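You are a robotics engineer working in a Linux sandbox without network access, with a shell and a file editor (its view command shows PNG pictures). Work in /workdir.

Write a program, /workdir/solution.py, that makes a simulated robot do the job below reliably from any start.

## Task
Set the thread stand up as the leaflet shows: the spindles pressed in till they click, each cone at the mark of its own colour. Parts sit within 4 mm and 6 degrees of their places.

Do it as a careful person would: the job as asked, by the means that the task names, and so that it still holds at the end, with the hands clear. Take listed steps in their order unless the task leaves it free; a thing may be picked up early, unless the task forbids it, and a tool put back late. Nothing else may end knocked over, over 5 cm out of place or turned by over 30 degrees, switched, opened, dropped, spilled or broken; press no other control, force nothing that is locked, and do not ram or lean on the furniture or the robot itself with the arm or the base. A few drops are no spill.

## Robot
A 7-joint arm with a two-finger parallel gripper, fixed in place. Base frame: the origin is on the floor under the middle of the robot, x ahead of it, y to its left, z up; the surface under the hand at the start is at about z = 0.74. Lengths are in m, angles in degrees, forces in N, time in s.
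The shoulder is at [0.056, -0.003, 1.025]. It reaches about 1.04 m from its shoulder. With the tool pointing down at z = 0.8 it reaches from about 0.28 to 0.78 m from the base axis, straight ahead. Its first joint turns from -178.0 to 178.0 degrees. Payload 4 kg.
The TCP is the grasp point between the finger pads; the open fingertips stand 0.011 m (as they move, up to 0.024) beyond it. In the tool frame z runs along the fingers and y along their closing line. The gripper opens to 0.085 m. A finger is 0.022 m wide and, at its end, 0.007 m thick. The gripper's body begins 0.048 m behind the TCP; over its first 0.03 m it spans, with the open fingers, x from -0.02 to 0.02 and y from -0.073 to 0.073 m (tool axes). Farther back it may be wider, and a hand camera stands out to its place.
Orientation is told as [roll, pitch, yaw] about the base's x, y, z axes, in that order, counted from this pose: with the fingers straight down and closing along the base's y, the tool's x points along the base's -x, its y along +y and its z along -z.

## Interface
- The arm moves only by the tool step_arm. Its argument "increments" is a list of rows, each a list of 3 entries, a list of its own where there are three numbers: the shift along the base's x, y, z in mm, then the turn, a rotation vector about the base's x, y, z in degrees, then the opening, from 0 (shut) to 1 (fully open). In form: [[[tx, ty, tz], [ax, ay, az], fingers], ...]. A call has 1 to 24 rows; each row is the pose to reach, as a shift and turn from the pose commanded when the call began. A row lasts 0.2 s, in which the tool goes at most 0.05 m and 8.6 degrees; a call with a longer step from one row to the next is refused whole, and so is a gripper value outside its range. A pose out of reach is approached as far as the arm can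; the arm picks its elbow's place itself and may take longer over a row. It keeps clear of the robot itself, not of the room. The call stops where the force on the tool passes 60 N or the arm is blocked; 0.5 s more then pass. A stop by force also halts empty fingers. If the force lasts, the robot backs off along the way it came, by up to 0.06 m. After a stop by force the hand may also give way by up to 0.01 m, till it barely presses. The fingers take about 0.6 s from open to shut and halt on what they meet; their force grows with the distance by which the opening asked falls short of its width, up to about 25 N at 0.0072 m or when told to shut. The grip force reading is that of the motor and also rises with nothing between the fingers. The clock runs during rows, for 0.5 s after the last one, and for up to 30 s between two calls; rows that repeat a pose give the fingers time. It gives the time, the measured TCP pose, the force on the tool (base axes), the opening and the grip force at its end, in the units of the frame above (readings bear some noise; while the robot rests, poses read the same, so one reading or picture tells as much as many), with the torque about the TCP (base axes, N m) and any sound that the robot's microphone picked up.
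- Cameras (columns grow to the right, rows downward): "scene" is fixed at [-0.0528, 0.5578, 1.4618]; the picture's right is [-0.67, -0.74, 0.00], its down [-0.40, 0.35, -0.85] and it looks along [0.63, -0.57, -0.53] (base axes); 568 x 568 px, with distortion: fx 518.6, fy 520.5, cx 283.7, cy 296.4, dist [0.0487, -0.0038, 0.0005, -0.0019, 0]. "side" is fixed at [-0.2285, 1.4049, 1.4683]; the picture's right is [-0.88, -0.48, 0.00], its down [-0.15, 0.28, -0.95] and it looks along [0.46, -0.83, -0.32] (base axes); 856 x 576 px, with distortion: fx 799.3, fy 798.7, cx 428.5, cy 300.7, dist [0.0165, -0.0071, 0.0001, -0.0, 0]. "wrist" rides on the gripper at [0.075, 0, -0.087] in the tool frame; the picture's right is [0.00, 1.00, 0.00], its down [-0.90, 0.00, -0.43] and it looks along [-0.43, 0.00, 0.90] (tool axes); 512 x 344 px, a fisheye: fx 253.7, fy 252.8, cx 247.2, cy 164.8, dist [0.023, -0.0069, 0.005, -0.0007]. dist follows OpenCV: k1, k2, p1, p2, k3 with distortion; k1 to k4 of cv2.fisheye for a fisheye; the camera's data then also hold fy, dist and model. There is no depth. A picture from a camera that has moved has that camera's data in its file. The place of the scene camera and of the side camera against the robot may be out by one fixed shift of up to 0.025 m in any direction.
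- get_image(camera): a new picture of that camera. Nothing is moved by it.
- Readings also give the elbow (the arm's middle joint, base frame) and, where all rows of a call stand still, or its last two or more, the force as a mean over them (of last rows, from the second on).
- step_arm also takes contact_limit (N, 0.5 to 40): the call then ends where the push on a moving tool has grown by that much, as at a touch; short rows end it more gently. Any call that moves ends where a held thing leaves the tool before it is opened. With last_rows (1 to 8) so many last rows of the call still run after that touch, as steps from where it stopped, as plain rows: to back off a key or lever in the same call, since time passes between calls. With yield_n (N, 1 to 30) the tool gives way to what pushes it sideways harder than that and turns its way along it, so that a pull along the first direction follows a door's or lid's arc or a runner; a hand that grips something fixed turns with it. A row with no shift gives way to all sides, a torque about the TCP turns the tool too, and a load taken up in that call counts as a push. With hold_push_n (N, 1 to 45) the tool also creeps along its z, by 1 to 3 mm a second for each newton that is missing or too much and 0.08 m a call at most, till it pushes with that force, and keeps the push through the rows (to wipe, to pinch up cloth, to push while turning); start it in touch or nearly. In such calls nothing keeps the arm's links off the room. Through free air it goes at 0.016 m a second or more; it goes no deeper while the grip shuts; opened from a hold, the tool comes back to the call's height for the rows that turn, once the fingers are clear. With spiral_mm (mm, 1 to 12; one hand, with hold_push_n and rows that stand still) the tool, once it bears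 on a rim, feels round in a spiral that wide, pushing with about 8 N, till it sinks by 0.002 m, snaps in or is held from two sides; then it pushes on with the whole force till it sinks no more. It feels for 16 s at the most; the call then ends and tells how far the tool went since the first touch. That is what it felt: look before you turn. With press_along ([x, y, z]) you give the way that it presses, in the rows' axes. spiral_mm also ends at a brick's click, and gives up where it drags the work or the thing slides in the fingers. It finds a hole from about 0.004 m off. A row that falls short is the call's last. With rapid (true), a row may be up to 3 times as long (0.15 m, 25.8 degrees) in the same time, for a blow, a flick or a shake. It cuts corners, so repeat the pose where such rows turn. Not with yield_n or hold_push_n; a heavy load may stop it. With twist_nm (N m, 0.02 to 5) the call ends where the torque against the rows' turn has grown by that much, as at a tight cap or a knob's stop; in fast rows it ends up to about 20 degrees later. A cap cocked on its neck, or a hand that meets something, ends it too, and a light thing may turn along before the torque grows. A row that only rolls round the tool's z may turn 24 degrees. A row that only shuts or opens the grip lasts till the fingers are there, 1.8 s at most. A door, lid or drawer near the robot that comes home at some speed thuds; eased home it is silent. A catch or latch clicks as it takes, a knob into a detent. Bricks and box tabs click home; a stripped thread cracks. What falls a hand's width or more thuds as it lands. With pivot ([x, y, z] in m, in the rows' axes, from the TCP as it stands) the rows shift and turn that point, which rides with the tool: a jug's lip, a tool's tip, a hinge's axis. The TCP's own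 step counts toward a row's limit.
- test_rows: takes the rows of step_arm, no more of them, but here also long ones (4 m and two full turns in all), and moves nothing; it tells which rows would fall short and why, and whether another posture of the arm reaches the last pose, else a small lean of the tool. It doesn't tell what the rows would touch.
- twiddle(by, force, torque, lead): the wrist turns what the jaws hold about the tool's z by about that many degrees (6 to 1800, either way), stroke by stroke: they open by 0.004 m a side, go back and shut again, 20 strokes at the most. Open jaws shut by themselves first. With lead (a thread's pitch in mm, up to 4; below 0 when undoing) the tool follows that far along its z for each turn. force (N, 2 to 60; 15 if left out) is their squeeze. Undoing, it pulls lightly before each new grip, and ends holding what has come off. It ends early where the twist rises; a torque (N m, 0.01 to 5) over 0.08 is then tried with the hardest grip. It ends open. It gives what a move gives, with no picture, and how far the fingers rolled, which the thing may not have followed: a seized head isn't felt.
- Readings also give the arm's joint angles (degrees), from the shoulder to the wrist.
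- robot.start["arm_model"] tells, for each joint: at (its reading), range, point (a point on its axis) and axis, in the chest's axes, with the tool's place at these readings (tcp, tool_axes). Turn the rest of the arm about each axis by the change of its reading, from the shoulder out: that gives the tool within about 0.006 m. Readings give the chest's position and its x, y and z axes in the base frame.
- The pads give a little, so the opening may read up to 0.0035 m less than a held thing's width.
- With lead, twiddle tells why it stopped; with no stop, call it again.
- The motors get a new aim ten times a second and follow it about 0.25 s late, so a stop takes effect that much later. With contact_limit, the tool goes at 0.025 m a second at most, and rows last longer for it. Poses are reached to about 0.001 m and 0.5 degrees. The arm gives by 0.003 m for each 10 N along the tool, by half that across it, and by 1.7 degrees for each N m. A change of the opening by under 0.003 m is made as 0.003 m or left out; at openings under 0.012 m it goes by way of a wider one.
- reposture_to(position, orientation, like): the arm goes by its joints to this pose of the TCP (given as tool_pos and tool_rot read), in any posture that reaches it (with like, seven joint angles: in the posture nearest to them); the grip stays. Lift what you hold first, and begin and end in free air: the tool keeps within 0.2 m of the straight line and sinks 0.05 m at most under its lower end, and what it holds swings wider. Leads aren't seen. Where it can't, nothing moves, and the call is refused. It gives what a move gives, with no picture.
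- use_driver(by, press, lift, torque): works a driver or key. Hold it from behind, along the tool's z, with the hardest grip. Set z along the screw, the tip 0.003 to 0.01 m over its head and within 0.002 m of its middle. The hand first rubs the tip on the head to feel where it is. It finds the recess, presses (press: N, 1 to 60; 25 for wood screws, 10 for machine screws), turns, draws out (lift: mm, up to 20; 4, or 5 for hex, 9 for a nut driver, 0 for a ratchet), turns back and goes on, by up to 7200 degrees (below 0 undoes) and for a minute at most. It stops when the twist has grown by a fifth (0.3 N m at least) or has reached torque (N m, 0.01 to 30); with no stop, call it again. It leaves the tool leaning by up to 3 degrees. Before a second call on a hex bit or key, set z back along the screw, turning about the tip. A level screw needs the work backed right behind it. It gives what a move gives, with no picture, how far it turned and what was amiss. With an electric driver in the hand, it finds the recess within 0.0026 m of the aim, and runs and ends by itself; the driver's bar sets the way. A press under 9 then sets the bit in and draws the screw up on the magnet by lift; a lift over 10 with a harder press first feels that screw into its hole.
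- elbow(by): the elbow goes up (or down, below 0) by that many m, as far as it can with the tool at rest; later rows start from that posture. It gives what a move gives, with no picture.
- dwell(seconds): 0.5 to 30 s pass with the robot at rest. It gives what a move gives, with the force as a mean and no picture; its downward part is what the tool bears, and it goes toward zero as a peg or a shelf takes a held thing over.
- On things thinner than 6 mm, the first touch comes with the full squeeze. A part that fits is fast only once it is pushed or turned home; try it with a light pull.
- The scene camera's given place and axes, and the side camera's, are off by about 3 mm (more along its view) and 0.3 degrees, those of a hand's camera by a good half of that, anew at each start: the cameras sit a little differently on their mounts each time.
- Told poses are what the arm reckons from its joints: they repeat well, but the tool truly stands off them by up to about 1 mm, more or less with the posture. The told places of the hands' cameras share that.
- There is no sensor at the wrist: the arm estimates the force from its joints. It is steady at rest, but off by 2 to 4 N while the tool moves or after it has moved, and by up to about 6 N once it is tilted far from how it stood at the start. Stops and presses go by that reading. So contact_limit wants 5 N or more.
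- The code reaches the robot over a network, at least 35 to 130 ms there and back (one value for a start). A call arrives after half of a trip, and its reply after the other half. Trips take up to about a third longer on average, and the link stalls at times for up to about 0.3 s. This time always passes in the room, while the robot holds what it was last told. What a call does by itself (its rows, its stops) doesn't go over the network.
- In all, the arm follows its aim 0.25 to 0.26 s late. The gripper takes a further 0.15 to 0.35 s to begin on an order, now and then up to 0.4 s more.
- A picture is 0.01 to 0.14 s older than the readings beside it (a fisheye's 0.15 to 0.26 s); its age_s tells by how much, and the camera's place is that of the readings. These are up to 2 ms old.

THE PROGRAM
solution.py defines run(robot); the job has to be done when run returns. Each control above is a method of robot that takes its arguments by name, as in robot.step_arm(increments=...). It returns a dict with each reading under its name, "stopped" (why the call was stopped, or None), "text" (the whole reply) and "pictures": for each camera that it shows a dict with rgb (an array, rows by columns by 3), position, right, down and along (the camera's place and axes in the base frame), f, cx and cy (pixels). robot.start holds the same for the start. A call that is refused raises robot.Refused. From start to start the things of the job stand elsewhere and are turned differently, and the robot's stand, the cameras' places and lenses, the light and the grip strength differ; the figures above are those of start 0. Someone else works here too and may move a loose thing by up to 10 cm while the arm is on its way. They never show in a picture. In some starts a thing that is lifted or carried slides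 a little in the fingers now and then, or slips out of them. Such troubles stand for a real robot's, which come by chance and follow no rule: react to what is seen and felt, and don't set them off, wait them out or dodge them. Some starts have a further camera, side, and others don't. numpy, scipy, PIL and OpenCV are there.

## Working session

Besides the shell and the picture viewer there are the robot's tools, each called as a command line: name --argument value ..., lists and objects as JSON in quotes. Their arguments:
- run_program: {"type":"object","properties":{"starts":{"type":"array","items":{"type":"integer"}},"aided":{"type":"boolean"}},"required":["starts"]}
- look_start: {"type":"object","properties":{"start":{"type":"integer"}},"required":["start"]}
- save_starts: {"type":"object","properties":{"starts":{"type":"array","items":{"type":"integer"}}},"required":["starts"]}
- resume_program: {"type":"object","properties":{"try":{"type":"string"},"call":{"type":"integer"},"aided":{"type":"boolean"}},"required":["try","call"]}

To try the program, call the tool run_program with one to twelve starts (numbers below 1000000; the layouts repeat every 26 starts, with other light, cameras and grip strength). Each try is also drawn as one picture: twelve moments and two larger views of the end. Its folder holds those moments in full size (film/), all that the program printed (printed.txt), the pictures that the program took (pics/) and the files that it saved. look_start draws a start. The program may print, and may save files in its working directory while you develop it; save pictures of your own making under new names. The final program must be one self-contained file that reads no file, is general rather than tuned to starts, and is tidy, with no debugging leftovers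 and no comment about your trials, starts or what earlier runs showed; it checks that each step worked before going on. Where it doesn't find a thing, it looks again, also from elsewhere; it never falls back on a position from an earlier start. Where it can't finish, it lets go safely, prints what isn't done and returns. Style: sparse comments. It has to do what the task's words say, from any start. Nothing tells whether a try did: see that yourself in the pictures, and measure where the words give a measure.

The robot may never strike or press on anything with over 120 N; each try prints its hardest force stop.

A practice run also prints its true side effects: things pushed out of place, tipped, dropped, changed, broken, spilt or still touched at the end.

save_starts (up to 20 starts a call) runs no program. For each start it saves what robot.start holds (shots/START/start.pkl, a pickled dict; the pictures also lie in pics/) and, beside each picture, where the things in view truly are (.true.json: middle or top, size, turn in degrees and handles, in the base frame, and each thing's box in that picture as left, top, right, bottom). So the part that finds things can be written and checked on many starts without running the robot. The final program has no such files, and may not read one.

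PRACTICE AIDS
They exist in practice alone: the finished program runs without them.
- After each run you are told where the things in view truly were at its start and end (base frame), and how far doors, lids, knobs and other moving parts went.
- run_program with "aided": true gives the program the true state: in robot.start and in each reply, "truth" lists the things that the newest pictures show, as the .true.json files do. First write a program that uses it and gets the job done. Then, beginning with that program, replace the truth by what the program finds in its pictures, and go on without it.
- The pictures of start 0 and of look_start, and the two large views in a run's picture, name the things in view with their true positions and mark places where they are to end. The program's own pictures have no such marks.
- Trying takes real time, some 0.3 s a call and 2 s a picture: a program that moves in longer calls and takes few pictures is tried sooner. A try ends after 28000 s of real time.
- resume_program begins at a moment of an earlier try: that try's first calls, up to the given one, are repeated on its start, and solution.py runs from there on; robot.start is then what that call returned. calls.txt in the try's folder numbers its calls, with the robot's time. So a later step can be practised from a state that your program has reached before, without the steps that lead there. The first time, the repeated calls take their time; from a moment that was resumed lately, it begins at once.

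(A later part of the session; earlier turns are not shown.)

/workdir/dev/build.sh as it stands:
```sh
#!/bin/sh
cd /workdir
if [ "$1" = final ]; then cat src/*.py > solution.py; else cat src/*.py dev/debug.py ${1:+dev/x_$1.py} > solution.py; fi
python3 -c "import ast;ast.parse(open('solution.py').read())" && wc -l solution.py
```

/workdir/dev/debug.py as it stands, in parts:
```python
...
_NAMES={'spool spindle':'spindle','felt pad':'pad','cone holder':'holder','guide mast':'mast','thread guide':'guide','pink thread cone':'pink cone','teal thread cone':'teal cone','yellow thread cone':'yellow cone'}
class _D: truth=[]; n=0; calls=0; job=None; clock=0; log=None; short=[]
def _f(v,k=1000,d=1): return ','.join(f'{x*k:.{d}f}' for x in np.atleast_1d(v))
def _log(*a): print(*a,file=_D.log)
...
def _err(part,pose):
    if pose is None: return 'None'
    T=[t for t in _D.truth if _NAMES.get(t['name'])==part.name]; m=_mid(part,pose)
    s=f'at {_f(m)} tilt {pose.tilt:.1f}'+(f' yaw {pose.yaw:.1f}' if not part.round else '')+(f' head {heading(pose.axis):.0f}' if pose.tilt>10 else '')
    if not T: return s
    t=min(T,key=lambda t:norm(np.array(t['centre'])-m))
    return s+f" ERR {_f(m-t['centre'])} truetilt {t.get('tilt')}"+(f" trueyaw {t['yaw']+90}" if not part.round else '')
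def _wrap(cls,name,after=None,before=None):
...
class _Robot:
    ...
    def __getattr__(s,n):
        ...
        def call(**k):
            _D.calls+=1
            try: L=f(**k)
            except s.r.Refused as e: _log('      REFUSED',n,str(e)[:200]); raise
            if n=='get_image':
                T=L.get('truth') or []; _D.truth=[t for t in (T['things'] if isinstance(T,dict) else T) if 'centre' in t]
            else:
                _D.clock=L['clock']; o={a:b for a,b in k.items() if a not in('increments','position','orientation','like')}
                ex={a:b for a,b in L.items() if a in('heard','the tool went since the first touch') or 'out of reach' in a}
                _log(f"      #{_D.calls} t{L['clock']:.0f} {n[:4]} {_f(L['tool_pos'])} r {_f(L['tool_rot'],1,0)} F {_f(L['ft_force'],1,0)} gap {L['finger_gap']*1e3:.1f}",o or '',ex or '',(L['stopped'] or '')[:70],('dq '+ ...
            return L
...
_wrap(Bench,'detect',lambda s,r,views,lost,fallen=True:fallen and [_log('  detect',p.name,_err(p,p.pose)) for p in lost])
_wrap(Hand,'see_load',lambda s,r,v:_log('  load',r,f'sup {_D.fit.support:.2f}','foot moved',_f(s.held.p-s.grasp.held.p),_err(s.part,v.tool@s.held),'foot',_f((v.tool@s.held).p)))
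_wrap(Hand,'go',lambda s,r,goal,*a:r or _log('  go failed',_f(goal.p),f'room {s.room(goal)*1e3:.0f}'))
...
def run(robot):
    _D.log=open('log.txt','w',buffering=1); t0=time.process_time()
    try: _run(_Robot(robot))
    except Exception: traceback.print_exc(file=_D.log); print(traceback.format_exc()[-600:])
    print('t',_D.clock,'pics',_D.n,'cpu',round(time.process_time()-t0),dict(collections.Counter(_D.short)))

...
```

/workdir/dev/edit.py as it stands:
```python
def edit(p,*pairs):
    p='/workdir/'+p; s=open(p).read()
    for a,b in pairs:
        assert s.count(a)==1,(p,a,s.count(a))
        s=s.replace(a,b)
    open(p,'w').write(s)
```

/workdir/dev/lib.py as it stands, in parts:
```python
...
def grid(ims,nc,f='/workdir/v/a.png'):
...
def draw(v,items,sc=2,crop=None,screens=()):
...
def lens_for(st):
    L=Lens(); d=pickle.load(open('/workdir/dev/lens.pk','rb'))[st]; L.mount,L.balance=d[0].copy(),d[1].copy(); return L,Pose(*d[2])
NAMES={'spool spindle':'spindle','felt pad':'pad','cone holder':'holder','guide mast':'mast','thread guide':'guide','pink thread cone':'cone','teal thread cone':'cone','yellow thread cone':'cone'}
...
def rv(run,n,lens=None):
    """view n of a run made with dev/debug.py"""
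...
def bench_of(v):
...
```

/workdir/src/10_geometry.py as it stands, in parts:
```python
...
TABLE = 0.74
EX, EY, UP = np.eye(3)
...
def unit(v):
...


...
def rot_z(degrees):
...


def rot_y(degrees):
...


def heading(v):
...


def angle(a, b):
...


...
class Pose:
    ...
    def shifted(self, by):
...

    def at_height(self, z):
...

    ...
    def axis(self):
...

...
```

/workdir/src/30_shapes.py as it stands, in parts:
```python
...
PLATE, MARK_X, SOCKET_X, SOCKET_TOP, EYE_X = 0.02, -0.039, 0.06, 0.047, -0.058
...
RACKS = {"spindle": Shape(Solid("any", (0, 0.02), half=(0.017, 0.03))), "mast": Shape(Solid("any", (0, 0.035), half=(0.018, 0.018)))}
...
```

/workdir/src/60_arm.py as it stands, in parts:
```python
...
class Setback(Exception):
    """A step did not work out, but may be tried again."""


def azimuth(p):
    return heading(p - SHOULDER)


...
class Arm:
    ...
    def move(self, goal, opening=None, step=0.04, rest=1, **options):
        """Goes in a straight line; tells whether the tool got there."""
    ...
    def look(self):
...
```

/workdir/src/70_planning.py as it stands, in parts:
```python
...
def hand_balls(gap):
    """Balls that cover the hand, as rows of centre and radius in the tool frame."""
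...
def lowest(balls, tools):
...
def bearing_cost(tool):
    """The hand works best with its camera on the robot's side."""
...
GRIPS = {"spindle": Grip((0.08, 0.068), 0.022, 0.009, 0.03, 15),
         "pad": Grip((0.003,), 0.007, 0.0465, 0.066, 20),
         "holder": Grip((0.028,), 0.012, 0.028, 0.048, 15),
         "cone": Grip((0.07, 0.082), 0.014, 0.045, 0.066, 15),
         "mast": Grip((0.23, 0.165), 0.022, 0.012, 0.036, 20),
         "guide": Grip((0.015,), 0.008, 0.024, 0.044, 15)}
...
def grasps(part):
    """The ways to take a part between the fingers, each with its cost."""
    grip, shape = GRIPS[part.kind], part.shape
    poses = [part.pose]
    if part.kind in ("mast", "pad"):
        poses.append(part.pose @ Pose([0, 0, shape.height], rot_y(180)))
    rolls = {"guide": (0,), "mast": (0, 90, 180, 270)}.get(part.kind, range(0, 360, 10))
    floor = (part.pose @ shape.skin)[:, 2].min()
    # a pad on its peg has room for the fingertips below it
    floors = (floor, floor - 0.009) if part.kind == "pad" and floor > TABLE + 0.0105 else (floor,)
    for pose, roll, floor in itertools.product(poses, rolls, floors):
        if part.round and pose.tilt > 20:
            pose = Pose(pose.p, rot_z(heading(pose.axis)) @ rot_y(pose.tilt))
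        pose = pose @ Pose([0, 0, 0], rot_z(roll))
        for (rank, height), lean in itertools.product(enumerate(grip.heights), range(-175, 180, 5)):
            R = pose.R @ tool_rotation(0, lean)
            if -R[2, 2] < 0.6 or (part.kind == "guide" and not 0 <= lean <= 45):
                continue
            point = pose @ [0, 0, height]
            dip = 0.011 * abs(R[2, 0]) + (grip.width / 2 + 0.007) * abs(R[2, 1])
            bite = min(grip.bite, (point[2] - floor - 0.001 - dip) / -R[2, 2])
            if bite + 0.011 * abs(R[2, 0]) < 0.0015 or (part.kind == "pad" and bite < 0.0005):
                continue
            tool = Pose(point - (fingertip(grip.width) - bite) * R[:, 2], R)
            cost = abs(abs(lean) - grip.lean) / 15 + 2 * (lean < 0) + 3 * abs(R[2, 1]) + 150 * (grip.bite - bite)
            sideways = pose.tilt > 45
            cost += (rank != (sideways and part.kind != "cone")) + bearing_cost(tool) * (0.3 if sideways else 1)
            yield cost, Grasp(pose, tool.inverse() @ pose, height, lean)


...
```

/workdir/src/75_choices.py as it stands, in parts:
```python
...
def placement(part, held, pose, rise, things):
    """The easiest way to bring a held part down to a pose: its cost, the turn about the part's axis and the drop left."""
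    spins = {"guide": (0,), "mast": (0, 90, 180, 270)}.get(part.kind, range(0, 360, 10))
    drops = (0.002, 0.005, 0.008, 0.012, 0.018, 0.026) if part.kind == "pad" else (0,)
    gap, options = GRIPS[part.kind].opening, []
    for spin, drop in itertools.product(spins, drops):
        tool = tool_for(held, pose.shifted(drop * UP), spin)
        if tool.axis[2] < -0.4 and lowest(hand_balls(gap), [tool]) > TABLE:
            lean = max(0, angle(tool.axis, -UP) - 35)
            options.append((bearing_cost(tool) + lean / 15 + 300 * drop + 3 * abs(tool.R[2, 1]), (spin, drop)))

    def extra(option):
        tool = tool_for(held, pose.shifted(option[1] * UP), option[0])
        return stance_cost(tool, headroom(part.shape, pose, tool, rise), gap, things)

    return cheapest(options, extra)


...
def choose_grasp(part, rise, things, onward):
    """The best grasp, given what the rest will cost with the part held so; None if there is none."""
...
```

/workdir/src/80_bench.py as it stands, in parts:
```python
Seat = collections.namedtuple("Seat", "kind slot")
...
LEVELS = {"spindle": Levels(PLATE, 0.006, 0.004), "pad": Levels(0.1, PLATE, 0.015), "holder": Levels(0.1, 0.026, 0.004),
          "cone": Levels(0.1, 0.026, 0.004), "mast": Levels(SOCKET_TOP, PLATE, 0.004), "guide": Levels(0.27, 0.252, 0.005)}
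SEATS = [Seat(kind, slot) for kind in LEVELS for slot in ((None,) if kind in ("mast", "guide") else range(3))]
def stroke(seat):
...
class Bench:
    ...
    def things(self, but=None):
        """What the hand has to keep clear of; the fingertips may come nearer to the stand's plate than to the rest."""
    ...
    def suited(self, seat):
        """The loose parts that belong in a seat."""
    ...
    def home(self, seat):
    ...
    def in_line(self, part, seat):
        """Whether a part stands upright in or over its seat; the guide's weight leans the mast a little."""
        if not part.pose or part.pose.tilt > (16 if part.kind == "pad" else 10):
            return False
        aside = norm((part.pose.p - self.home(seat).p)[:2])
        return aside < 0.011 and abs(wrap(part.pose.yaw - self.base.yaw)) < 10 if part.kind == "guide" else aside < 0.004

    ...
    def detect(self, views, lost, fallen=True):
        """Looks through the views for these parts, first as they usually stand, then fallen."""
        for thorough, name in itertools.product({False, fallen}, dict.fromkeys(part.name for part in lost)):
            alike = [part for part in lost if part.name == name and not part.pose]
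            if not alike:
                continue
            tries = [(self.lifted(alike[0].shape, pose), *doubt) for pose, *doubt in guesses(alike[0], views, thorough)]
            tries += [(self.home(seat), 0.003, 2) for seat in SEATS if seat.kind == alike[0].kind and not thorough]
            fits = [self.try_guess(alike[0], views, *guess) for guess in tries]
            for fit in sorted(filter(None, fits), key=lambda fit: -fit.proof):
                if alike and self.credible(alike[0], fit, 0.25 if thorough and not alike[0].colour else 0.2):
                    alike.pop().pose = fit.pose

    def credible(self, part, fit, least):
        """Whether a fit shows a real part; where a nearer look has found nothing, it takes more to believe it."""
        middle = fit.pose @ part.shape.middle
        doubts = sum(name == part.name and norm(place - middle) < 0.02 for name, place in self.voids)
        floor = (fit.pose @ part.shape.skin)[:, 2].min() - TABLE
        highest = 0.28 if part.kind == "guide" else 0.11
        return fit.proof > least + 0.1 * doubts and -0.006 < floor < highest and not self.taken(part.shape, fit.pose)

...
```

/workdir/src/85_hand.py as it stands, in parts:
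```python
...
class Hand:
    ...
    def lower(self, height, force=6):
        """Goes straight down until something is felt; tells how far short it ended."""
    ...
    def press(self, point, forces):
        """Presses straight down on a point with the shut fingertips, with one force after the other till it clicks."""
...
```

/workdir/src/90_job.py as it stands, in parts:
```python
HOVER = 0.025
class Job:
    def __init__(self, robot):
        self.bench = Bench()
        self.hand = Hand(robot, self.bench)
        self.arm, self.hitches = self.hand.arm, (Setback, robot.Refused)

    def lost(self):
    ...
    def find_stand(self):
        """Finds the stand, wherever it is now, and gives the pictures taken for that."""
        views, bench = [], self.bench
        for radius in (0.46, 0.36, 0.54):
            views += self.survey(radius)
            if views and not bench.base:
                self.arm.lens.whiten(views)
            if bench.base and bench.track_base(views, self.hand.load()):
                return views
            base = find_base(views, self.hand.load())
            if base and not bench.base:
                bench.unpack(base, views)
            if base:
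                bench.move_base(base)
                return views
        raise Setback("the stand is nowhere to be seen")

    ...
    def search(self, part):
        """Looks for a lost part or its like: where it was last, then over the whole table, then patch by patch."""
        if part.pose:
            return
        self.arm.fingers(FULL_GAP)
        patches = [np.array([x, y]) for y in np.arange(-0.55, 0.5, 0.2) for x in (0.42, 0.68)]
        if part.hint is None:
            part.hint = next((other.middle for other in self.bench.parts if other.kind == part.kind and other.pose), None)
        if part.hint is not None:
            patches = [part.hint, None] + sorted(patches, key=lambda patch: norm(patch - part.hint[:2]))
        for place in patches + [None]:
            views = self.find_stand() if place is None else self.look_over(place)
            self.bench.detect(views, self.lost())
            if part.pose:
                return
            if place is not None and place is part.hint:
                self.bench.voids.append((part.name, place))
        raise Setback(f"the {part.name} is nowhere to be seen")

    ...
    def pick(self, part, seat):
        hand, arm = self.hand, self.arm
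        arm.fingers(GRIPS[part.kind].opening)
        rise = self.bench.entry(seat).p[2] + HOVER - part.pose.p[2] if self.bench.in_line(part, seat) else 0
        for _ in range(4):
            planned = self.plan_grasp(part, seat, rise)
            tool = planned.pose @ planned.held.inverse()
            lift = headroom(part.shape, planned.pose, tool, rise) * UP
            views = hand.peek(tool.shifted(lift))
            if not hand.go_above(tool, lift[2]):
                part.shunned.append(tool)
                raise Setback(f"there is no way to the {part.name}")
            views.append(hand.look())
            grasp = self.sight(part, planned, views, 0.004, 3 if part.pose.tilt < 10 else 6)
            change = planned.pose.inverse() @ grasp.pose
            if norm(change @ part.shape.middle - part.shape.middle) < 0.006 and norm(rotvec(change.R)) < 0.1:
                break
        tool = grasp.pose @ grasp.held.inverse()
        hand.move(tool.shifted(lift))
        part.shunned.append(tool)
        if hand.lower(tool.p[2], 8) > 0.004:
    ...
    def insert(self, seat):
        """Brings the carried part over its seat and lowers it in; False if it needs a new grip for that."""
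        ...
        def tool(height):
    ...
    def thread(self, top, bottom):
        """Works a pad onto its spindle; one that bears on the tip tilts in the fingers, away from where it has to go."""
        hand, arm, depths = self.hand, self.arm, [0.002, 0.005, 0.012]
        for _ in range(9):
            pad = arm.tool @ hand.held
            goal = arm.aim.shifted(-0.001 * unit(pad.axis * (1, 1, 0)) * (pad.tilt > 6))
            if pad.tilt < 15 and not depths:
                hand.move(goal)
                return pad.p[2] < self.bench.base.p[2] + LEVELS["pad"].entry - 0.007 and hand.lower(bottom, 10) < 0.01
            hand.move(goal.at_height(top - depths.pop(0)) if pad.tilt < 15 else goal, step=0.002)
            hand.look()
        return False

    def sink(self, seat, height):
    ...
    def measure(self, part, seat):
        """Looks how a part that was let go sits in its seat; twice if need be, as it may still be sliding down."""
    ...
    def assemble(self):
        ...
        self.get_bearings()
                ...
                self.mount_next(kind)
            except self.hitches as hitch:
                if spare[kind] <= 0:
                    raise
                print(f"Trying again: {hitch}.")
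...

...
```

```bash
cd /workdir && cat > /tmp/e1.py <<'E'
import sys; sys.path.insert(0,'/workdir/dev')
from edit import edit
edit('src/60_arm.py',('''    """A step did not work out, but may be tried again."""
''','''    """A step did not work out, but may be tried again."""


class Missing(Setback):
    """A search of the whole table was in vain."""
'''))
edit('src/70_planning.py',('''    floor = (part.pose @ shape.skin)[:, 2].min()
    # a pad on its peg has room for the fingertips below it
    floors = (floor, floor - 0.009) if part.kind == "pad" and floor > TABLE + 0.0105 else (floor,)
''','''    foot = (part.pose @ shape.skin)[:, 2].min()
    floors = [foot + 0.001]
    if part.kind == "pad":
        # the fingertips have to go right down beside a pad; on a peg it has room for them below it
        perched = foot > TABLE + 0.0105 and not -0.0025 < foot - TABLE - PLATE < 0.01
        floors = [foot - 0.0005] + [foot - 0.008] * int(perched)
'''),('(point[2] - floor - 0.001 - dip)','(point[2] - floor - dip)'),('bite < 0.0005):','bite < 0.0024):'))
edit('src/75_choices.py',('''    gap, options = GRIPS[part.kind].opening, []
    for spin''','''    # the camera must not see a pad edge-on
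    most_lean = 42 if part.kind == "pad" else 66
    gap, options = GRIPS[part.kind].opening, []
    for spin'''),('''        if tool.axis[2] < -0.4 and lowest(hand_balls(gap), [tool]) > TABLE:
            lean = max(0, angle(tool.axis, -UP) - 35)
            options.append((bearing_cost(tool) + lean / 15 + 300''','''        lean = angle(tool.axis, -UP)
        if lean < most_lean and lowest(hand_balls(gap), [tool]) > TABLE:
            options.append((bearing_cost(tool) + max(0, lean - 35) / 15 + 300'''))
edit('src/80_bench.py',('(16 if part.kind','(22 if part.kind'),('''            tries += [(self.home(seat), 0.003, 2) for seat in SEATS if seat.kind == alike[0].kind and not thorough]
''','''            tries += [guess for seat in SEATS if seat.kind == alike[0].kind for guess in self.perches(seat, thorough)]
'''),('''    def credible(self''','''    def perches(self, seat, thorough):
        """Guesses at a part that is in its seat or, if thorough, stuck on its way in."""
        if not thorough:
            return [(self.home(seat), 0.003, 2)]
        stances = [(share, np.eye(3)) for share in (0.3, 0.65, 1)]
        if seat.kind == "pad":
            stances += [(0.95, rot_z(toward) @ rot_y(30)) for toward in range(0, 360, 60)]
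        return [(self.home(seat) @ Pose(share * stroke(seat) * UP, R), (0.003, 0.003, 0.012), 6) for share, R in stances]

    def credible(self'''))
edit('src/90_job.py',('''        hand, arm, depths = self.hand, self.arm, [0.002, 0.005, 0.012]
        for _ in range(9):
            pad = arm.tool @ hand.held
            goal = arm.aim.shifted(-0.001 * unit(pad.axis * (1, 1, 0)) * (pad.tilt > 6))
            if pad.tilt < 15 and not depths:
                hand.move(goal)
                return pad.p[2] < self.bench.base.p[2] + LEVELS["pad"].entry - 0.007 and hand.lower(bottom, 10) < 0.01
            hand.move(goal.at_height(top - depths.pop(0)) if pad.tilt < 15 else goal, step=0.002)
            hand.look()
        return False
''','''        hand, arm = self.hand, self.arm
        pad = arm.tool @ hand.held
        for depth in (0.003, 0.005, 0.008, 0.013):
            aside = -0.0008 * unit(pad.axis * (1, 1, 0)) * (pad.tilt > 6)
            hand.move(arm.aim.shifted(aside).at_height(top - depth), step=0.002)
            hand.look()
            pad = arm.tool @ hand.held
            if pad.tilt > 22:
                return False
        if pad.p[2] > self.bench.base.p[2] + LEVELS["pad"].entry - 0.007:
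            return False
        hand.lower(bottom, 10)
        return True
'''),('''        self.arm, self.hitches = self.hand.arm, (Setback, robot.Refused)
''','''        self.arm, self.hitches, self.misses = self.hand.arm, (Setback, robot.Refused), 0
'''),('''        patches = [np.array([x, y]) for y in np.arange(-0.55, 0.5, 0.2) for x in (0.42, 0.68)]
''','''        patches = [np.array([x, y]) for y in np.arange(-0.55 - 0.1 * (self.misses % 2), 0.5, 0.2) for x in (0.42, 0.68)]
'''),('''        raise Setback(f"the {part.name} is nowhere to be seen")''','''        self.misses += 1
        raise Missing(f"the {part.name} is nowhere to be seen")'''),
('''raise Setback("the stand is nowhere''','''raise Missing("the stand is nowhere'''),
('''            except self.hitches as hitch:
                if spare''','''            except self.hitches as hitch:
                spare[kind] -= 6 * isinstance(hitch, Missing)
                if spare'''))
edit('dev/debug.py',('''            _D.calls+=1
''','''            _D.calls+=1
            if _D.clock>_D.cap: raise KeyboardInterrupt
'''),('class _D: truth','class _D: cap=1300; truth'),('except Exception: traceback','except (Exception,KeyboardInterrupt): traceback'))
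E
python3 /tmp/e1.py && cat dev/t18.py | head -30; grep -n "pic v" runs/010_start8/log.txt | awk -F: '$1>379 && $1<425' | head -20
```

```text
# replay the first detection of a run
from lib import *
def err(p,T):
    if not p.pose: return 'NONE'
    m=p.pose@(np.array([-.0285,0,.012]) if p.kind=='guide' else p.shape.middle)
    c=[t for t in T if NAMES.get(t['name'])==p.kind]
    return f"{min(norm(m-t['centre']) for t in c)*1e3:.0f}" if c else '?'
for run in sys.argv[1:]:
    last=rv(run,13); V=[rv(run,n,last.lens) for n in range(1,8)]; T=[t for v in V for t in v.truth]
    B=Bench(); B.unpack(Pose(*last.shot['base']),V); B.leaflet=Pose(*last.shot['leaflet']); t0=time.time()
    old=B.credible; P={}
    def cred(part,fit,least):
        r=old(part,fit,least)
        if r: P.setdefault(part.kind,[]).append(round(fit.proof,2))
        return r
    B.credible=cred
    B.detect(V,B.parts); print(run,[(p.kind[:2],err(p,T)) for p in B.parts],round(time.time()-t0)); print('   ',{k:[float(x) for x in v] for k,v in P.items()})
384:    pic v088 #263
386:    pic v089 #265
388:    pic v090 #267
391:    pic v091 #269
393:    pic v092 #271
395:    pic v093 #273
397:    pic v094 #275
399:    pic v095 #277
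401:    pic v096 #279
405:    pic v097 #281
407:    pic v098 #283
409:    pic v099 #285
412:    pic v100 #287
414:    pic v101 #289
416:    pic v102 #291
419:    pic v103 #293
421:    pic v104 #295
424:    pic v105 #298
```

```bash
cd /workdir/dev && cat > t32.py <<'E'
from lib import *
V=[rv('010_start8',n) for n in (88,89,90)]
B=bench_of(V[0]); lost=[p for p in B.parts if not p.pose]; print([p.name for p in lost])
t0=time.time(); B.detect(V,lost); print(time.time()-t0)
for p in lost: print(p.pose and (p.middle*1000,p.pose.tilt,heading(p.pose.axis)))
print([t for t in V[0].truth if 'pad' in t['name']])
part=lost[0]; seat=Seat('pad',2); things=B.things(but=part); B.racks=[]
t0=time.time()
g=choose_grasp(part,0,things,lambda held: placement(part,held,B.home(seat),stroke(seat)+HOVER,things)[0]); print(g and (g.lean,g.held.p*1000),time.time()-t0)
grid([draw(v,B.things(),1.2) for v in V],2)
E
python3 t32.py | cut -c1-400; cat > x_flat.py <<'E'

SEATS[:]=SEATS[:6]
_insert=Job.insert; _N=collections.Counter()
def _ins(s,seat):
    _N[seat]+=1
    return _insert(s,seat) if _N[seat]>2 else False
Job.insert=_ins
Job.inspect=lambda s:None
E
cat > x_mast.py <<'E'

_mount=Job.mount
def _T(tag): _log('   TRUTH',tag,[(t['name'],t['centre'],t.get('tilt')) for t in _D.truth if t['name'] in('guide mast','thread guide')])
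def _mnt(s,part,seat):
    _mount(s,part,seat); _T('mounted')
    if seat.kind in('mast','guide'):
        s.arm.clicked=False
        s.hand.press(part.pose@(part.shape.height*UP),(20,45)); _log('  PRESS clicked',s.arm.clicked); s.measure(part,seat); _T('pressed')
Job.mount=_mnt
_sink=Job.sink
def _snk(s,seat,h):
    r=_sink(s,seat,h)
    if seat.kind=='guide':
        a=s.arm.aim; s.arm.look(); _T('sunk')
        s.arm.move(a.shifted(.006*EX),contact_limit=8); s.arm.look(); _T('pushed'); s.arm.move(a,step=.003); s.arm.look(); _T('back')
    return r
Job.sink=_snk
E
cd .. && dev/build.sh flat
```

```text
['pad']
4.860892295837402
(array([615.9 , -49.12, 839.22]), 32.10814175215319, 26.64475665886712)
[{'name': 'felt pad', 'centre': [0.614, -0.151, 0.763], 'size': [0.05, 0.048, 0.006], 'yaw': -140.0, 'tilt': 0, 'foot_top_z': [0.76, 0.766]}, {'name': 'felt pad', 'centre': [0.613, -0.25, 0.763], 'size': [0.05, 0.048, 0.006], 'yaw': -143.0, 'tilt': 0, 'foot_top_z': [0.76, 0.766]}, {'name': 'felt pad', 'centre': [0.615, -0.049, 0.839], 'size': [0.05, 0.048, 0.006], 'yaw': 22.0, 'tilt': 148, 'foot_t
(20, array([ 1.03,  0.  , 16.88])) 8.157072067260742
1697 solution.py
```

resume_program --try "009_start8" --call 115 --aided true

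```text
start 8: the program ran to its end; ended at 645 s after 287 calls; force stops 0; side effects: none; picture: runs/011_start8/film.png
truly, at the start (base frame, m): guide mast middle [0.645, -0.431, 0.871], turned -79.0 degrees; thread guide middle [0.57, -0.507, 0.758], turned -79.0 degrees; felt pad middle [0.528, 0.25, 0.758], turned -90.0 degrees; cone holder middle [0.632, 0.224, 0.768], turned -23.0 degrees; teal thread cone middle [0.718, 0.17, 0.8], turned -90.0 degrees; felt pad middle [0.528, 0.17, 0.758], turned -90.0 degrees; cone holder middle [0.642, 0.341, 0.762], turned 45.0 degrees; pink thread cone middle [0.718, 0.09, 0.8], turned -90.0 degrees; felt pad middle [0.528, 0.091, 0.758], turned -88.0 degrees; cone holder middle [0.538, 0.057, 0.773], turned 11.0 degrees; yellow thread cone middle [0.718, 0.25, 0.8], turned -90.0 degrees; spool spindle middle [0.486, -0.452, 0.793], turned -79.0 degrees; spool spindle middle [0.5, -0.52, 0.793], turned -79.0 degrees; spool spindle middle [0.513, -0.589, 0.793], turned -79.0 degrees; cone tray middle [0.633, 0.17, 0.752], turned -90.0 degrees
truly, at the end (base frame, m): guide mast middle [0.645, -0.43, 0.871], turned -79.0 degrees; thread guide middle [0.57, -0.506, 0.758], turned -79.0 degrees; felt pad middle [0.613, -0.25, 0.763], turned -145.0 degrees; cone holder middle [0.633, 0.224, 0.768], turned -23.0 degrees; teal thread cone middle [0.719, 0.17, 0.8], turned -90.0 degrees; felt pad middle [0.614, -0.151, 0.763], turned -171.0 degrees; cone holder middle [0.642, 0.341, 0.762], turned 45.0 degrees; pink thread cone middle [0.719, 0.09, 0.8], turned -90.0 degrees; felt pad middle [0.614, -0.05, 0.763], turned -113.0 degrees; cone holder middle [0.613, 0.092, 0.768], turned -32.0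 degrees; yellow thread cone middle [0.719, 0.25, 0.8], turned -90.0 degrees; spool spindle middle [0.614, -0.05, 0.793], turned -37.0 degrees; spool spindle middle [0.614, -0.15, 0.793], turned -47.0 degrees; spool spindle middle [0.614, -0.25, 0.793], turned -49.0 degrees; thread stand base middle [0.628, -0.15, 0.763], turned -90.0 degrees; leaflet middle [0.884, -0.182, 0.873], turned -90.0 degrees
Trying again: the pad slipped from the fingers.
The thread stand is set up.
t 644.5 pics 92 cpu 108 {'park': 6, 'search': 1}
```

```bash
cd /workdir && dev/build.sh mast; grep -E "== |SETBACK|thread|plan |load|detect" runs/011_start8/log.txt | sed -E 's/foot [-0-9.,]+$//; s/truetilt/tt/; s/foot moved/fm/' | cut -c1-120 | head -120
```

```text
1706 solution.py
  detect yellow cone at 719.9,250.8,798.9 tilt 0.3 ERR 1.9,0.8,-1.1 tt 0
  detect pink cone at 718.3,90.4,800.7 tilt 0.2 ERR 0.3,0.4,0.7 tt 0
  detect teal cone at 718.6,170.2,800.8 tilt 0.4 ERR 0.6,0.2,0.8 tt 0
  detect holder at 539.8,57.3,770.3 tilt 16.0 head 90 ERR 1.8,0.3,-2.7 tt 16
  detect holder at 642.6,342.3,761.7 tilt 0.2 ERR 0.6,1.3,-0.3 tt 0
  detect holder at 633.2,224.6,767.4 tilt 0.1 ERR 1.2,0.6,-0.6 tt 0
  detect pad at 529.4,91.4,759.0 tilt 4.7 ERR 1.4,0.4,1.0 tt 0
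  detect pad at 529.1,170.2,756.8 tilt 8.3 ERR 1.1,0.2,-1.2 tt 0
  detect pad at 529.6,250.7,755.0 tilt 2.9 ERR 1.6,0.7,-3.0 tt 0
  detect guide at 570.5,-506.5,757.0 tilt 0.1 yaw 10.9 ERR 0.5,-0.5,-1.0 tt 0 trueyaw 11.0
  detect mast at 645.6,-429.5,870.9 tilt 0.1 yaw 13.6 ERR 0.6,0.5,-0.1 tt 0 trueyaw 11.0
  detect spindle at 614.6,-149.6,794.5 tilt 0.1 ERR 0.6,0.4,1.5 tt 0
  detect spindle at 615.8,-249.8,792.2 tilt 0.2 ERR 1.8,0.2,-0.8 tt 0
  detect spindle at 614.8,-49.8,793.0 tilt 0.1 ERR 0.8,0.2,-0.0 tt 0
== mount pad ('pad', 0) try 1 t 284.4 call 35
 plan pad lean 20 h 0.003 at 529.4,91.4,759.0 tilt 4.7 ERR 1.4,0.4,1.0 tt 0
  load True sup 0.17 fm -0.3,-0.5,-0.1 at 530.5,92.2,776.7 tilt 0.9 ERR 0.5,1.2,-0.3 tt 0 
  load True sup 0.49 fm -0.1,-0.9,0.2 at 529.6,92.2,807.1 tilt 0.9 ERR 0.6,1.2,0.1 tt 0 
== park call 50
  load True sup 0.63 fm -0.4,-0.4,-0.0 at 474.5,-149.5,788.7 tilt 0.2 ERR 0.5,0.5,0.7 tt 1 
== mount pad ('pad', 0) try 1 t 346.1 call 58
 plan pad lean 20 h 0.003 at 529.1,170.2,756.8 tilt 8.3 ERR 0.1,0.2,-1.2 tt 0
 plan pad lean 20 h 0.003 at 529.1,170.0,757.0 tilt 0.1 ERR 0.1,-0.0,-1.0 tt 0
  load True sup 0.68 fm -0.0,-0.6,0.2 at 529.5,169.4,809.1 tilt 0.2 ERR 0.5,0.4,0.1 tt 0 
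== park call 81
  load True sup 0.70 fm -0.2,-0.1,0.0 at 404.9,-219.6,787.9 tilt 0.2 ERR -0.1,0.4,0.9 tt 0 
== mount pad ('pad', 0) try 1 t 408.1 call 89
 plan pad lean 20 h 0.003 at 529.6,250.7,755.0 tilt 2.9 ERR 0.6,0.7,-3.0 tt 0
  load True sup 0.71 fm -0.0,-0.6,0.4 at 530.1,250.4,808.6 tilt 0.4 ERR 0.1,0.4,0.6 tt 0 
  load True sup 0.56 fm -0.4,0.0,-0.1 at 614.7,-248.9,868.7 tilt 0.3 ERR -0.3,1.1,0.7 tt 1 
  load True sup 0.70 fm -0.5,0.0,-0.3 at 614.6,-249.4,848.8 tilt 0.1 ERR -0.4,0.6,0.8 tt 1 
  load True sup 0.57 fm -0.1,0.3,0.1 at 614.9,-249.5,839.6 tilt 6.2 ERR -0.1,0.5,0.6 tt 6 
  load True sup 0.55 fm -0.2,0.1,-0.2 at 613.8,-249.3,837.6 tilt 6.6 ERR -0.2,0.7,0.6 tt 7 
  load True sup 0.67 fm -0.1,0.3,0.1 at 613.6,-249.1,834.7 tilt 6.0 ERR 0.6,0.9,0.7 tt 6 
  load True sup 0.54 fm -0.4,0.1,-0.6 at 612.9,-249.5,829.4 tilt 2.5 ERR -0.1,0.5,1.4 tt 2 
 thread True short -0.2
== mount pad ('pad', 2) try 2 t 456.1 call 123
 plan pad lean 5 h 0.003 at 474.6,-149.0,750.9 tilt 0.2 ERR 0.6,1.0,7.9 tt 0
 plan pad lean 10 h 0.003 at 474.2,-149.2,743.6 tilt 1.3 ERR 0.2,0.8,0.6 tt 0
  load True sup 0.68 fm 0.4,0.5,0.0 at 474.0,-148.6,792.0 tilt 0.4 ERR -0.0,0.4,1.0 tt 0 
== park call 139
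  load True sup 0.73 fm 0.4,-0.2,0.2 at 475.0,-150.9,785.0 tilt 0.7 ERR -0.0,0.1,1.0 tt 0 
== mount pad ('pad', 2) try 2 t 483.0 call 144
 plan pad lean 5 h 0.003 at 404.8,-219.0,750.9 tilt 0.3 ERR -0.2,-0.0,7.9 tt 0
 plan pad lean 5 h 0.003 at 405.4,-219.1,743.1 tilt 0.4 ERR 0.4,-0.1,0.1 tt 0
  load True sup 0.67 fm -1.3,0.0,1.5 at 406.9,-218.9,791.6 tilt 0.7 ERR 1.9,0.1,-1.4 tt 0 
== park call 160
  load True sup 0.64 fm -1.3,-0.1,1.2 at 404.9,-219.6,785.3 tilt 0.3 ERR 1.9,0.4,-0.7 tt 1 
== mount pad ('pad', 2) try 3 t 507.5 call 165
 plan pad lean 5 h 0.003 at 475.2,-150.6,743.3 tilt 0.7 ERR 0.2,0.4,0.3 tt 0
  load True sup 0.71 fm -0.6,-0.1,0.4 at 476.1,-150.7,793.1 tilt 0.4 ERR 1.1,0.3,0.1 tt 0 
  load True sup 0.72 fm -0.8,-0.6,0.7 at 614.8,-50.5,867.7 tilt 0.0 ERR 0.8,0.5,-0.3 tt 0 
  load True sup 0.75 fm -0.5,-0.4,0.5 at 614.1,-49.8,849.1 tilt 0.2 ERR 1.1,0.2,0.1 tt 0 
  load True sup 0.75 fm -0.6,-0.4,0.6 at 614.6,-50.0,839.7 tilt 0.1 ERR 0.6,-0.0,-0.3 tt 0 
  load True sup 0.72 fm -0.7,-0.5,0.6 at 615.0,-50.0,837.5 tilt 0.1 ERR 1.0,0.0,-0.5 tt 0 
  load True sup 0.72 fm -0.8,-0.3,0.4 at 615.0,-49.8,835.3 tilt 0.3 ERR 1.0,0.2,0.3 tt 0 
  load True sup 0.70 fm -0.3,-0.3,0.7 at 614.9,-49.9,829.7 tilt 0.1 ERR 0.9,0.1,-0.3 tt 0 
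 thread True short -0.3
== mount pad ('pad', 1) try 3 t 541.1 call 197
 plan pad lean 5 h 0.003 at 404.3,-220.2,742.5 tilt 0.3 ERR 1.3,-0.2,-0.5 tt 0
  load True sup 0.72 fm 0.1,0.3,-1.3 at 403.5,-220.5,793.8 tilt 0.4 ERR -0.5,0.5,0.8 tt 0 
== park call 209
  load True sup 0.64 fm 0.2,0.1,-1.2 at 474.5,-150.3,784.3 tilt 0.3 ERR -0.5,0.7,1.3 tt 0 
== mount pad ('pad', 1) try 4 t 563.5 call 214
 plan pad lean 5 h 0.003 at 474.6,-149.7,743.8 tilt 0.3 ERR -0.4,1.3,-39.2 tt 0
  load True sup 0.70 fm -1.1,-0.4,1.0 at 477.1,-149.6,791.4 tilt 0.6 ERR 1.1,0.4,-0.6 tt 0 
== park call 226
  load True sup 0.66 fm -0.8,0.1,0.7 at 474.7,-148.6,785.4 tilt 0.4 ERR 0.7,0.4,-0.6 tt 0 
== mount pad ('pad', 1) try 5 t 583.1 call 231
 plan pad lean 5 h 0.003 at 474.8,-148.5,742.5 tilt 0.4 ERR 0.8,0.5,-43.5 tt 0
  load False sup 0.00 fm 0.0,0.0,0.0 at 474.7,-149.0,766.5 tilt 0.6 ERR 0.7,0.0,23.5 tt 0 
!! SETBACK the pad slipped from the fingers call 245
== search pad call 246
  detect pad at 474.8,-148.6,743.1 tilt 1.4 ERR 0.8,0.4,0.1 tt 0
== mount pad ('pad', 1) try 6 t 607.1 call 253
 plan pad lean 5 h 0.003 at 474.8,-148.6,743.1 tilt 1.4 ERR 0.8,0.4,0.1 tt 0
  load True sup 0.69 fm 0.8,-0.3,0.6 at 474.9,-149.8,792.2 tilt 0.5 ERR -0.1,0.2,1.2 tt 0 
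  load True sup 0.70 fm 0.9,0.0,0.5 at 614.6,-148.9,867.5 tilt 0.7 ERR -0.4,0.1,1.5 tt 0 
  load True sup 0.72 fm 0.9,-0.3,0.4 at 614.3,-149.9,848.9 tilt 0.4 ERR -0.7,0.1,1.9 tt 1 
  load True sup 0.68 fm 1.5,-0.1,1.5 at 614.4,-149.3,839.2 tilt 1.7 ERR 0.4,0.7,1.2 tt 3 
  load True sup 0.69 fm 1.5,-0.1,2.2 at 614.5,-149.5,836.6 tilt 1.8 ERR -0.5,0.5,1.6 tt 2 
  load True sup 0.63 fm 1.5,-0.1,2.6 at 614.3,-149.2,833.3 tilt 1.7 ERR 0.3,0.8,1.3 tt 2 
  load True sup 0.64 fm 1.4,-0.3,2.5 at 614.3,-149.4,828.1 tilt 1.7 ERR 0.3,0.6,1.1 tt 2 
 thread True short 0.2
== let_go call 285
```

resume_program --try "009_start1" --call 348 --aided true

```text
start 1: the program ran to its end; ended at 1312 s after 395 calls; force stops 0; side effects: none; picture: runs/012_start1/film.png
truly, at the start (base frame, m): guide mast middle [0.66, -0.434, 0.871], turned -94.0 degrees; thread guide middle [0.568, -0.488, 0.758], turned -94.0 degrees; felt pad middle [0.547, 0.269, 0.758], turned -102.0 degrees; cone holder middle [0.683, 0.322, 0.762], turned -142.0 degrees; teal thread cone middle [0.719, 0.201, 0.8], turned -13.0 degrees; felt pad middle [0.53, 0.191, 0.758], turned -102.0 degrees; cone holder middle [0.636, 0.202, 0.768], turned 127.0 degrees; pink thread cone middle [0.69, 0.089, 0.8], turned 61.0 degrees; felt pad middle [0.514, 0.113, 0.758], turned -102.0 degrees; cone holder middle [0.506, 0.008, 0.762], turned 15.0 degrees; yellow thread cone middle [0.792, 0.294, 0.794], turned -17.0 degrees; spool spindle middle [0.501, -0.414, 0.793], turned -94.0 degrees; spool spindle middle [0.497, -0.484, 0.793], turned -94.0 degrees; spool spindle middle [0.493, -0.554, 0.793], turned -94.0 degrees; thread stand base middle [0.628, -0.15, 0.763], turned -90.0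 degrees
truly, at the end (base frame, m): guide mast middle [0.66, -0.434, 0.871], turned -94.0 degrees; thread guide middle [0.569, -0.488, 0.758], turned -94.0 degrees; felt pad middle [0.614, -0.05, 0.763], turned -153.0 degrees; cone holder middle [0.614, -0.15, 0.788], turned 179.0 degrees; teal thread cone middle [0.614, -0.049, 0.82], turned -33.0 degrees; felt pad middle [0.614, -0.15, 0.763], turned -163.0 degrees; cone holder middle [0.614, -0.05, 0.788], turned 97.0 degrees; pink thread cone middle [0.614, -0.15, 0.82], turned 42.0 degrees; felt pad middle [0.614, -0.251, 0.763], turned -162.0 degrees; cone holder middle [0.614, -0.251, 0.788], turned -16.0 degrees; yellow thread cone middle [0.614, -0.251, 0.82], turned -67.0 degrees; spool spindle middle [0.614, -0.05, 0.793], turned -54.0 degrees; spool spindle middle [0.614, -0.15, 0.793], turned -65.0 degrees; spool spindle middle [0.614, -0.25, 0.793], turned -63.0 degrees; thread stand base middle [0.628, -0.15, 0.763], turned -90.0 degrees; spindle tray middle [0.597, -0.49, 0.76], turned -94.0 degrees
Trying again: the spindle cannot be gripped where it is.
Trying again: the spindle is not where it was seen.
Trying again: the spindle cannot be gripped where it is.
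 File "solution.py", line 1319, in look_over
    views.append(self.hand.look())
                 ~~~~~~~~~~~~~~^^
  File "solution.py", line 1203, in look
    view = self.arm.look()
  File "solution.py", line 1630, in new
    r=old(self,*a,**k)
  File "solution.py", line 763, in look
    return View(self.robot.get_image(camera="wrist")["pictures"]["wrist"], self.lens, self.tool, self.gap)
                ~~~~~~~~~~~~~~~~~~~~^^^^^^^^^^^^^^^^
  File "solution.py", line 1640, in call
    if _D.clock>_D.cap: raise KeyboardInterrupt
                        ^^^^^^^^^^^^^^^^^^^^^^^
KeyboardInterrupt

t 1311.5 pics 169 cpu 262 {'search': 8}
```

```bash
cd /workdir && cat >> dev/x_mast.py <<'E'
_search=Job.search; _gb=Job.get_bearings
def _bear(s):
    Job.search=lambda s,p:None; _gb(s); Job.search=_search; B=s.bench; B.mounted={}
    for seat in SEATS[:12]:
        p=B.suited(seat)[0]; p.pose=B.home(seat); B.mounted[seat]=p
    B.racks=[r for r in B.racks if r[0] is RACKS['mast']]
Job.get_bearings=_bear
_D.cap=900
E
dev/build.sh mast; sed -n '/call 231/,/call 246/p' runs/011_start8/log.txt | cut -c1-160
```

```text
1714 solution.py
== mount pad ('pad', 1) try 5 t 583.1 call 231
      #232 t584 step 472.5,-149.2,812.7 r 0,-4,0 F -1,-0,-0 gap 66.8    
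 plan pad lean 5 h 0.003 at 474.8,-148.5,742.5 tilt 0.4 ERR 0.8,0.5,-43.5 truetilt 0
      #233 t586 step 466.0,-109.7,836.1 r -0,-5,10 F -1,-1,-2 gap 66.8    
    pic v074 #234
      #235 t588 step 473.4,-149.6,810.5 r 0,-5,10 F 0,-0,-1 gap 66.8    
    pic v075 #236
  track pad proof 0.72 by 0.71,0.75 len 267,305 at 474.8,-148.9,742.1 tilt 0.6 ERR 0.8,0.1,-0.9 truetilt 0 
      #237 t589 step 473.4,-149.4,810.9 r 0,-5,10 F 0,-0,-1 gap 66.8    
      #238 t592 step 473.0,-149.8,760.5 r 0,-6,10 F -0,-0,1 gap 66.8 {'contact_limit': 8}   
    pic v076 #239
  track pad proof 0.68 by 0.68,0.73,0.66 len 269,304,383 at 474.4,-148.8,743.3 tilt 0.3 ERR 0.4,0.2,0.3 truetilt 0 
      #240 t593 step 473.2,-149.9,760.9 r 0,-6,10 F 1,-1,2 gap 54.7    
      #241 t595 step 473.2,-148.5,763.3 r 0,-6,10 F 0,-1,2 gap 40.3    
      #242 t596 step 473.6,-149.1,786.5 r 0,-6,10 F -0,0,-2 gap 42.8   stopped in row 3: the held thing left the tool; the commanded pose is  
      #243 t597 step 473.6,-149.2,786.5 r 0,-6,10 F -0,-0,-1 gap 46.8    
    pic v077 #244
  load False sup 0.00 foot moved 0.0,0.0,0.0 at 474.7,-149.0,766.5 tilt 0.6 ERR 0.7,0.0,23.5 truetilt 0 foot 474.7,-149.0,763.5
      #245 t598 step 473.6,-149.2,786.5 r 0,-6,10 F -0,-0,-1 gap 65.5    
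!! SETBACK the pad slipped from the fingers call 245
      #246 t600 step 473.8,-149.4,826.7 r 0,-6,10 F 1,0,-2 gap 65.5    
== search pad call 246
```

resume_program --try "009_start1" --call 348 --aided true

```text
start 1: the program ran to its end; ended at 901 s after 212 calls; force stops 0; side effects: none; picture: runs/013_start1/film.png
truly, at the start (base frame, m): guide mast middle [0.66, -0.434, 0.871], turned -94.0 degrees; thread guide middle [0.568, -0.488, 0.758], turned -94.0 degrees; felt pad middle [0.547, 0.269, 0.758], turned -102.0 degrees; cone holder middle [0.683, 0.322, 0.762], turned -142.0 degrees; teal thread cone middle [0.719, 0.201, 0.8], turned -13.0 degrees; felt pad middle [0.53, 0.191, 0.758], turned -102.0 degrees; cone holder middle [0.636, 0.202, 0.768], turned 127.0 degrees; pink thread cone middle [0.69, 0.089, 0.8], turned 61.0 degrees; felt pad middle [0.514, 0.113, 0.758], turned -102.0 degrees; cone holder middle [0.506, 0.008, 0.762], turned 15.0 degrees; yellow thread cone middle [0.792, 0.294, 0.794], turned -17.0 degrees; spool spindle middle [0.501, -0.414, 0.793], turned -94.0 degrees; spool spindle middle [0.497, -0.484, 0.793], turned -94.0 degrees; spool spindle middle [0.493, -0.554, 0.793], turned -94.0 degrees; thread stand base middle [0.628, -0.15, 0.763], turned -90.0 degrees
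truly, at the end (base frame, m): guide mast middle [0.671, -0.15, 0.885], turned 180.0 degrees; thread guide middle [0.64, -0.15, 1.003], turned -90.0 degrees; felt pad middle [0.614, -0.051, 0.763], turned -154.0 degrees; teal thread cone middle [0.614, -0.052, 0.82], turned -47.0 degrees; felt pad middle [0.614, -0.15, 0.763], turned -163.0 degrees; pink thread cone middle [0.614, -0.15, 0.82], turned 42.0 degrees; felt pad middle [0.614, -0.251, 0.763], turned -162.0 degrees; yellow thread cone middle [0.614, -0.251, 0.82], turned -67.0 degrees; thread stand base middle [0.628, -0.15, 0.763], turned -90.0 degrees; leaflet middle [0.876, -0.15, 0.873], turned -90.0 degrees; cone tray middle [0.633, 0.169, 0.752], turned -102.0 degrees
Trying again: the mast slipped from the fingers.
Trying again: the way down to the mast is blocked.
Trying again: the way down to the mast is blocked.
Trying again: there is no way to press from above.
^
  File "solution.py", line 1630, in new
    r=old(self,*a,**k)
  File "solution.py", line 1285, in press
    arm.fingers(0.04)
    ~~~~~~~~~~~^^^^^^
  File "solution.py", line 745, in fingers
    self.move(self.aim, opening)
    ~~~~~~~~~^^^^^^^^^^^^^^^^^^^
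  File "solution.py", line 742, in move
    return self.note(self.robot.step_arm(increments=rows, **options), goal)
                     ~~~~~~~~~~~~~~~~~~~^^^^^^^^^^^^^^^^^^^^^^^^^^^^
  File "solution.py", line 1640, in call
    if _D.clock>_D.cap: raise KeyboardInterrupt
                        ^^^^^^^^^^^^^^^^^^^^^^^
KeyboardInterrupt

t 901.0 pics 60 cpu 73 {'search': 1, 'park': 1, 'press': 3}
```

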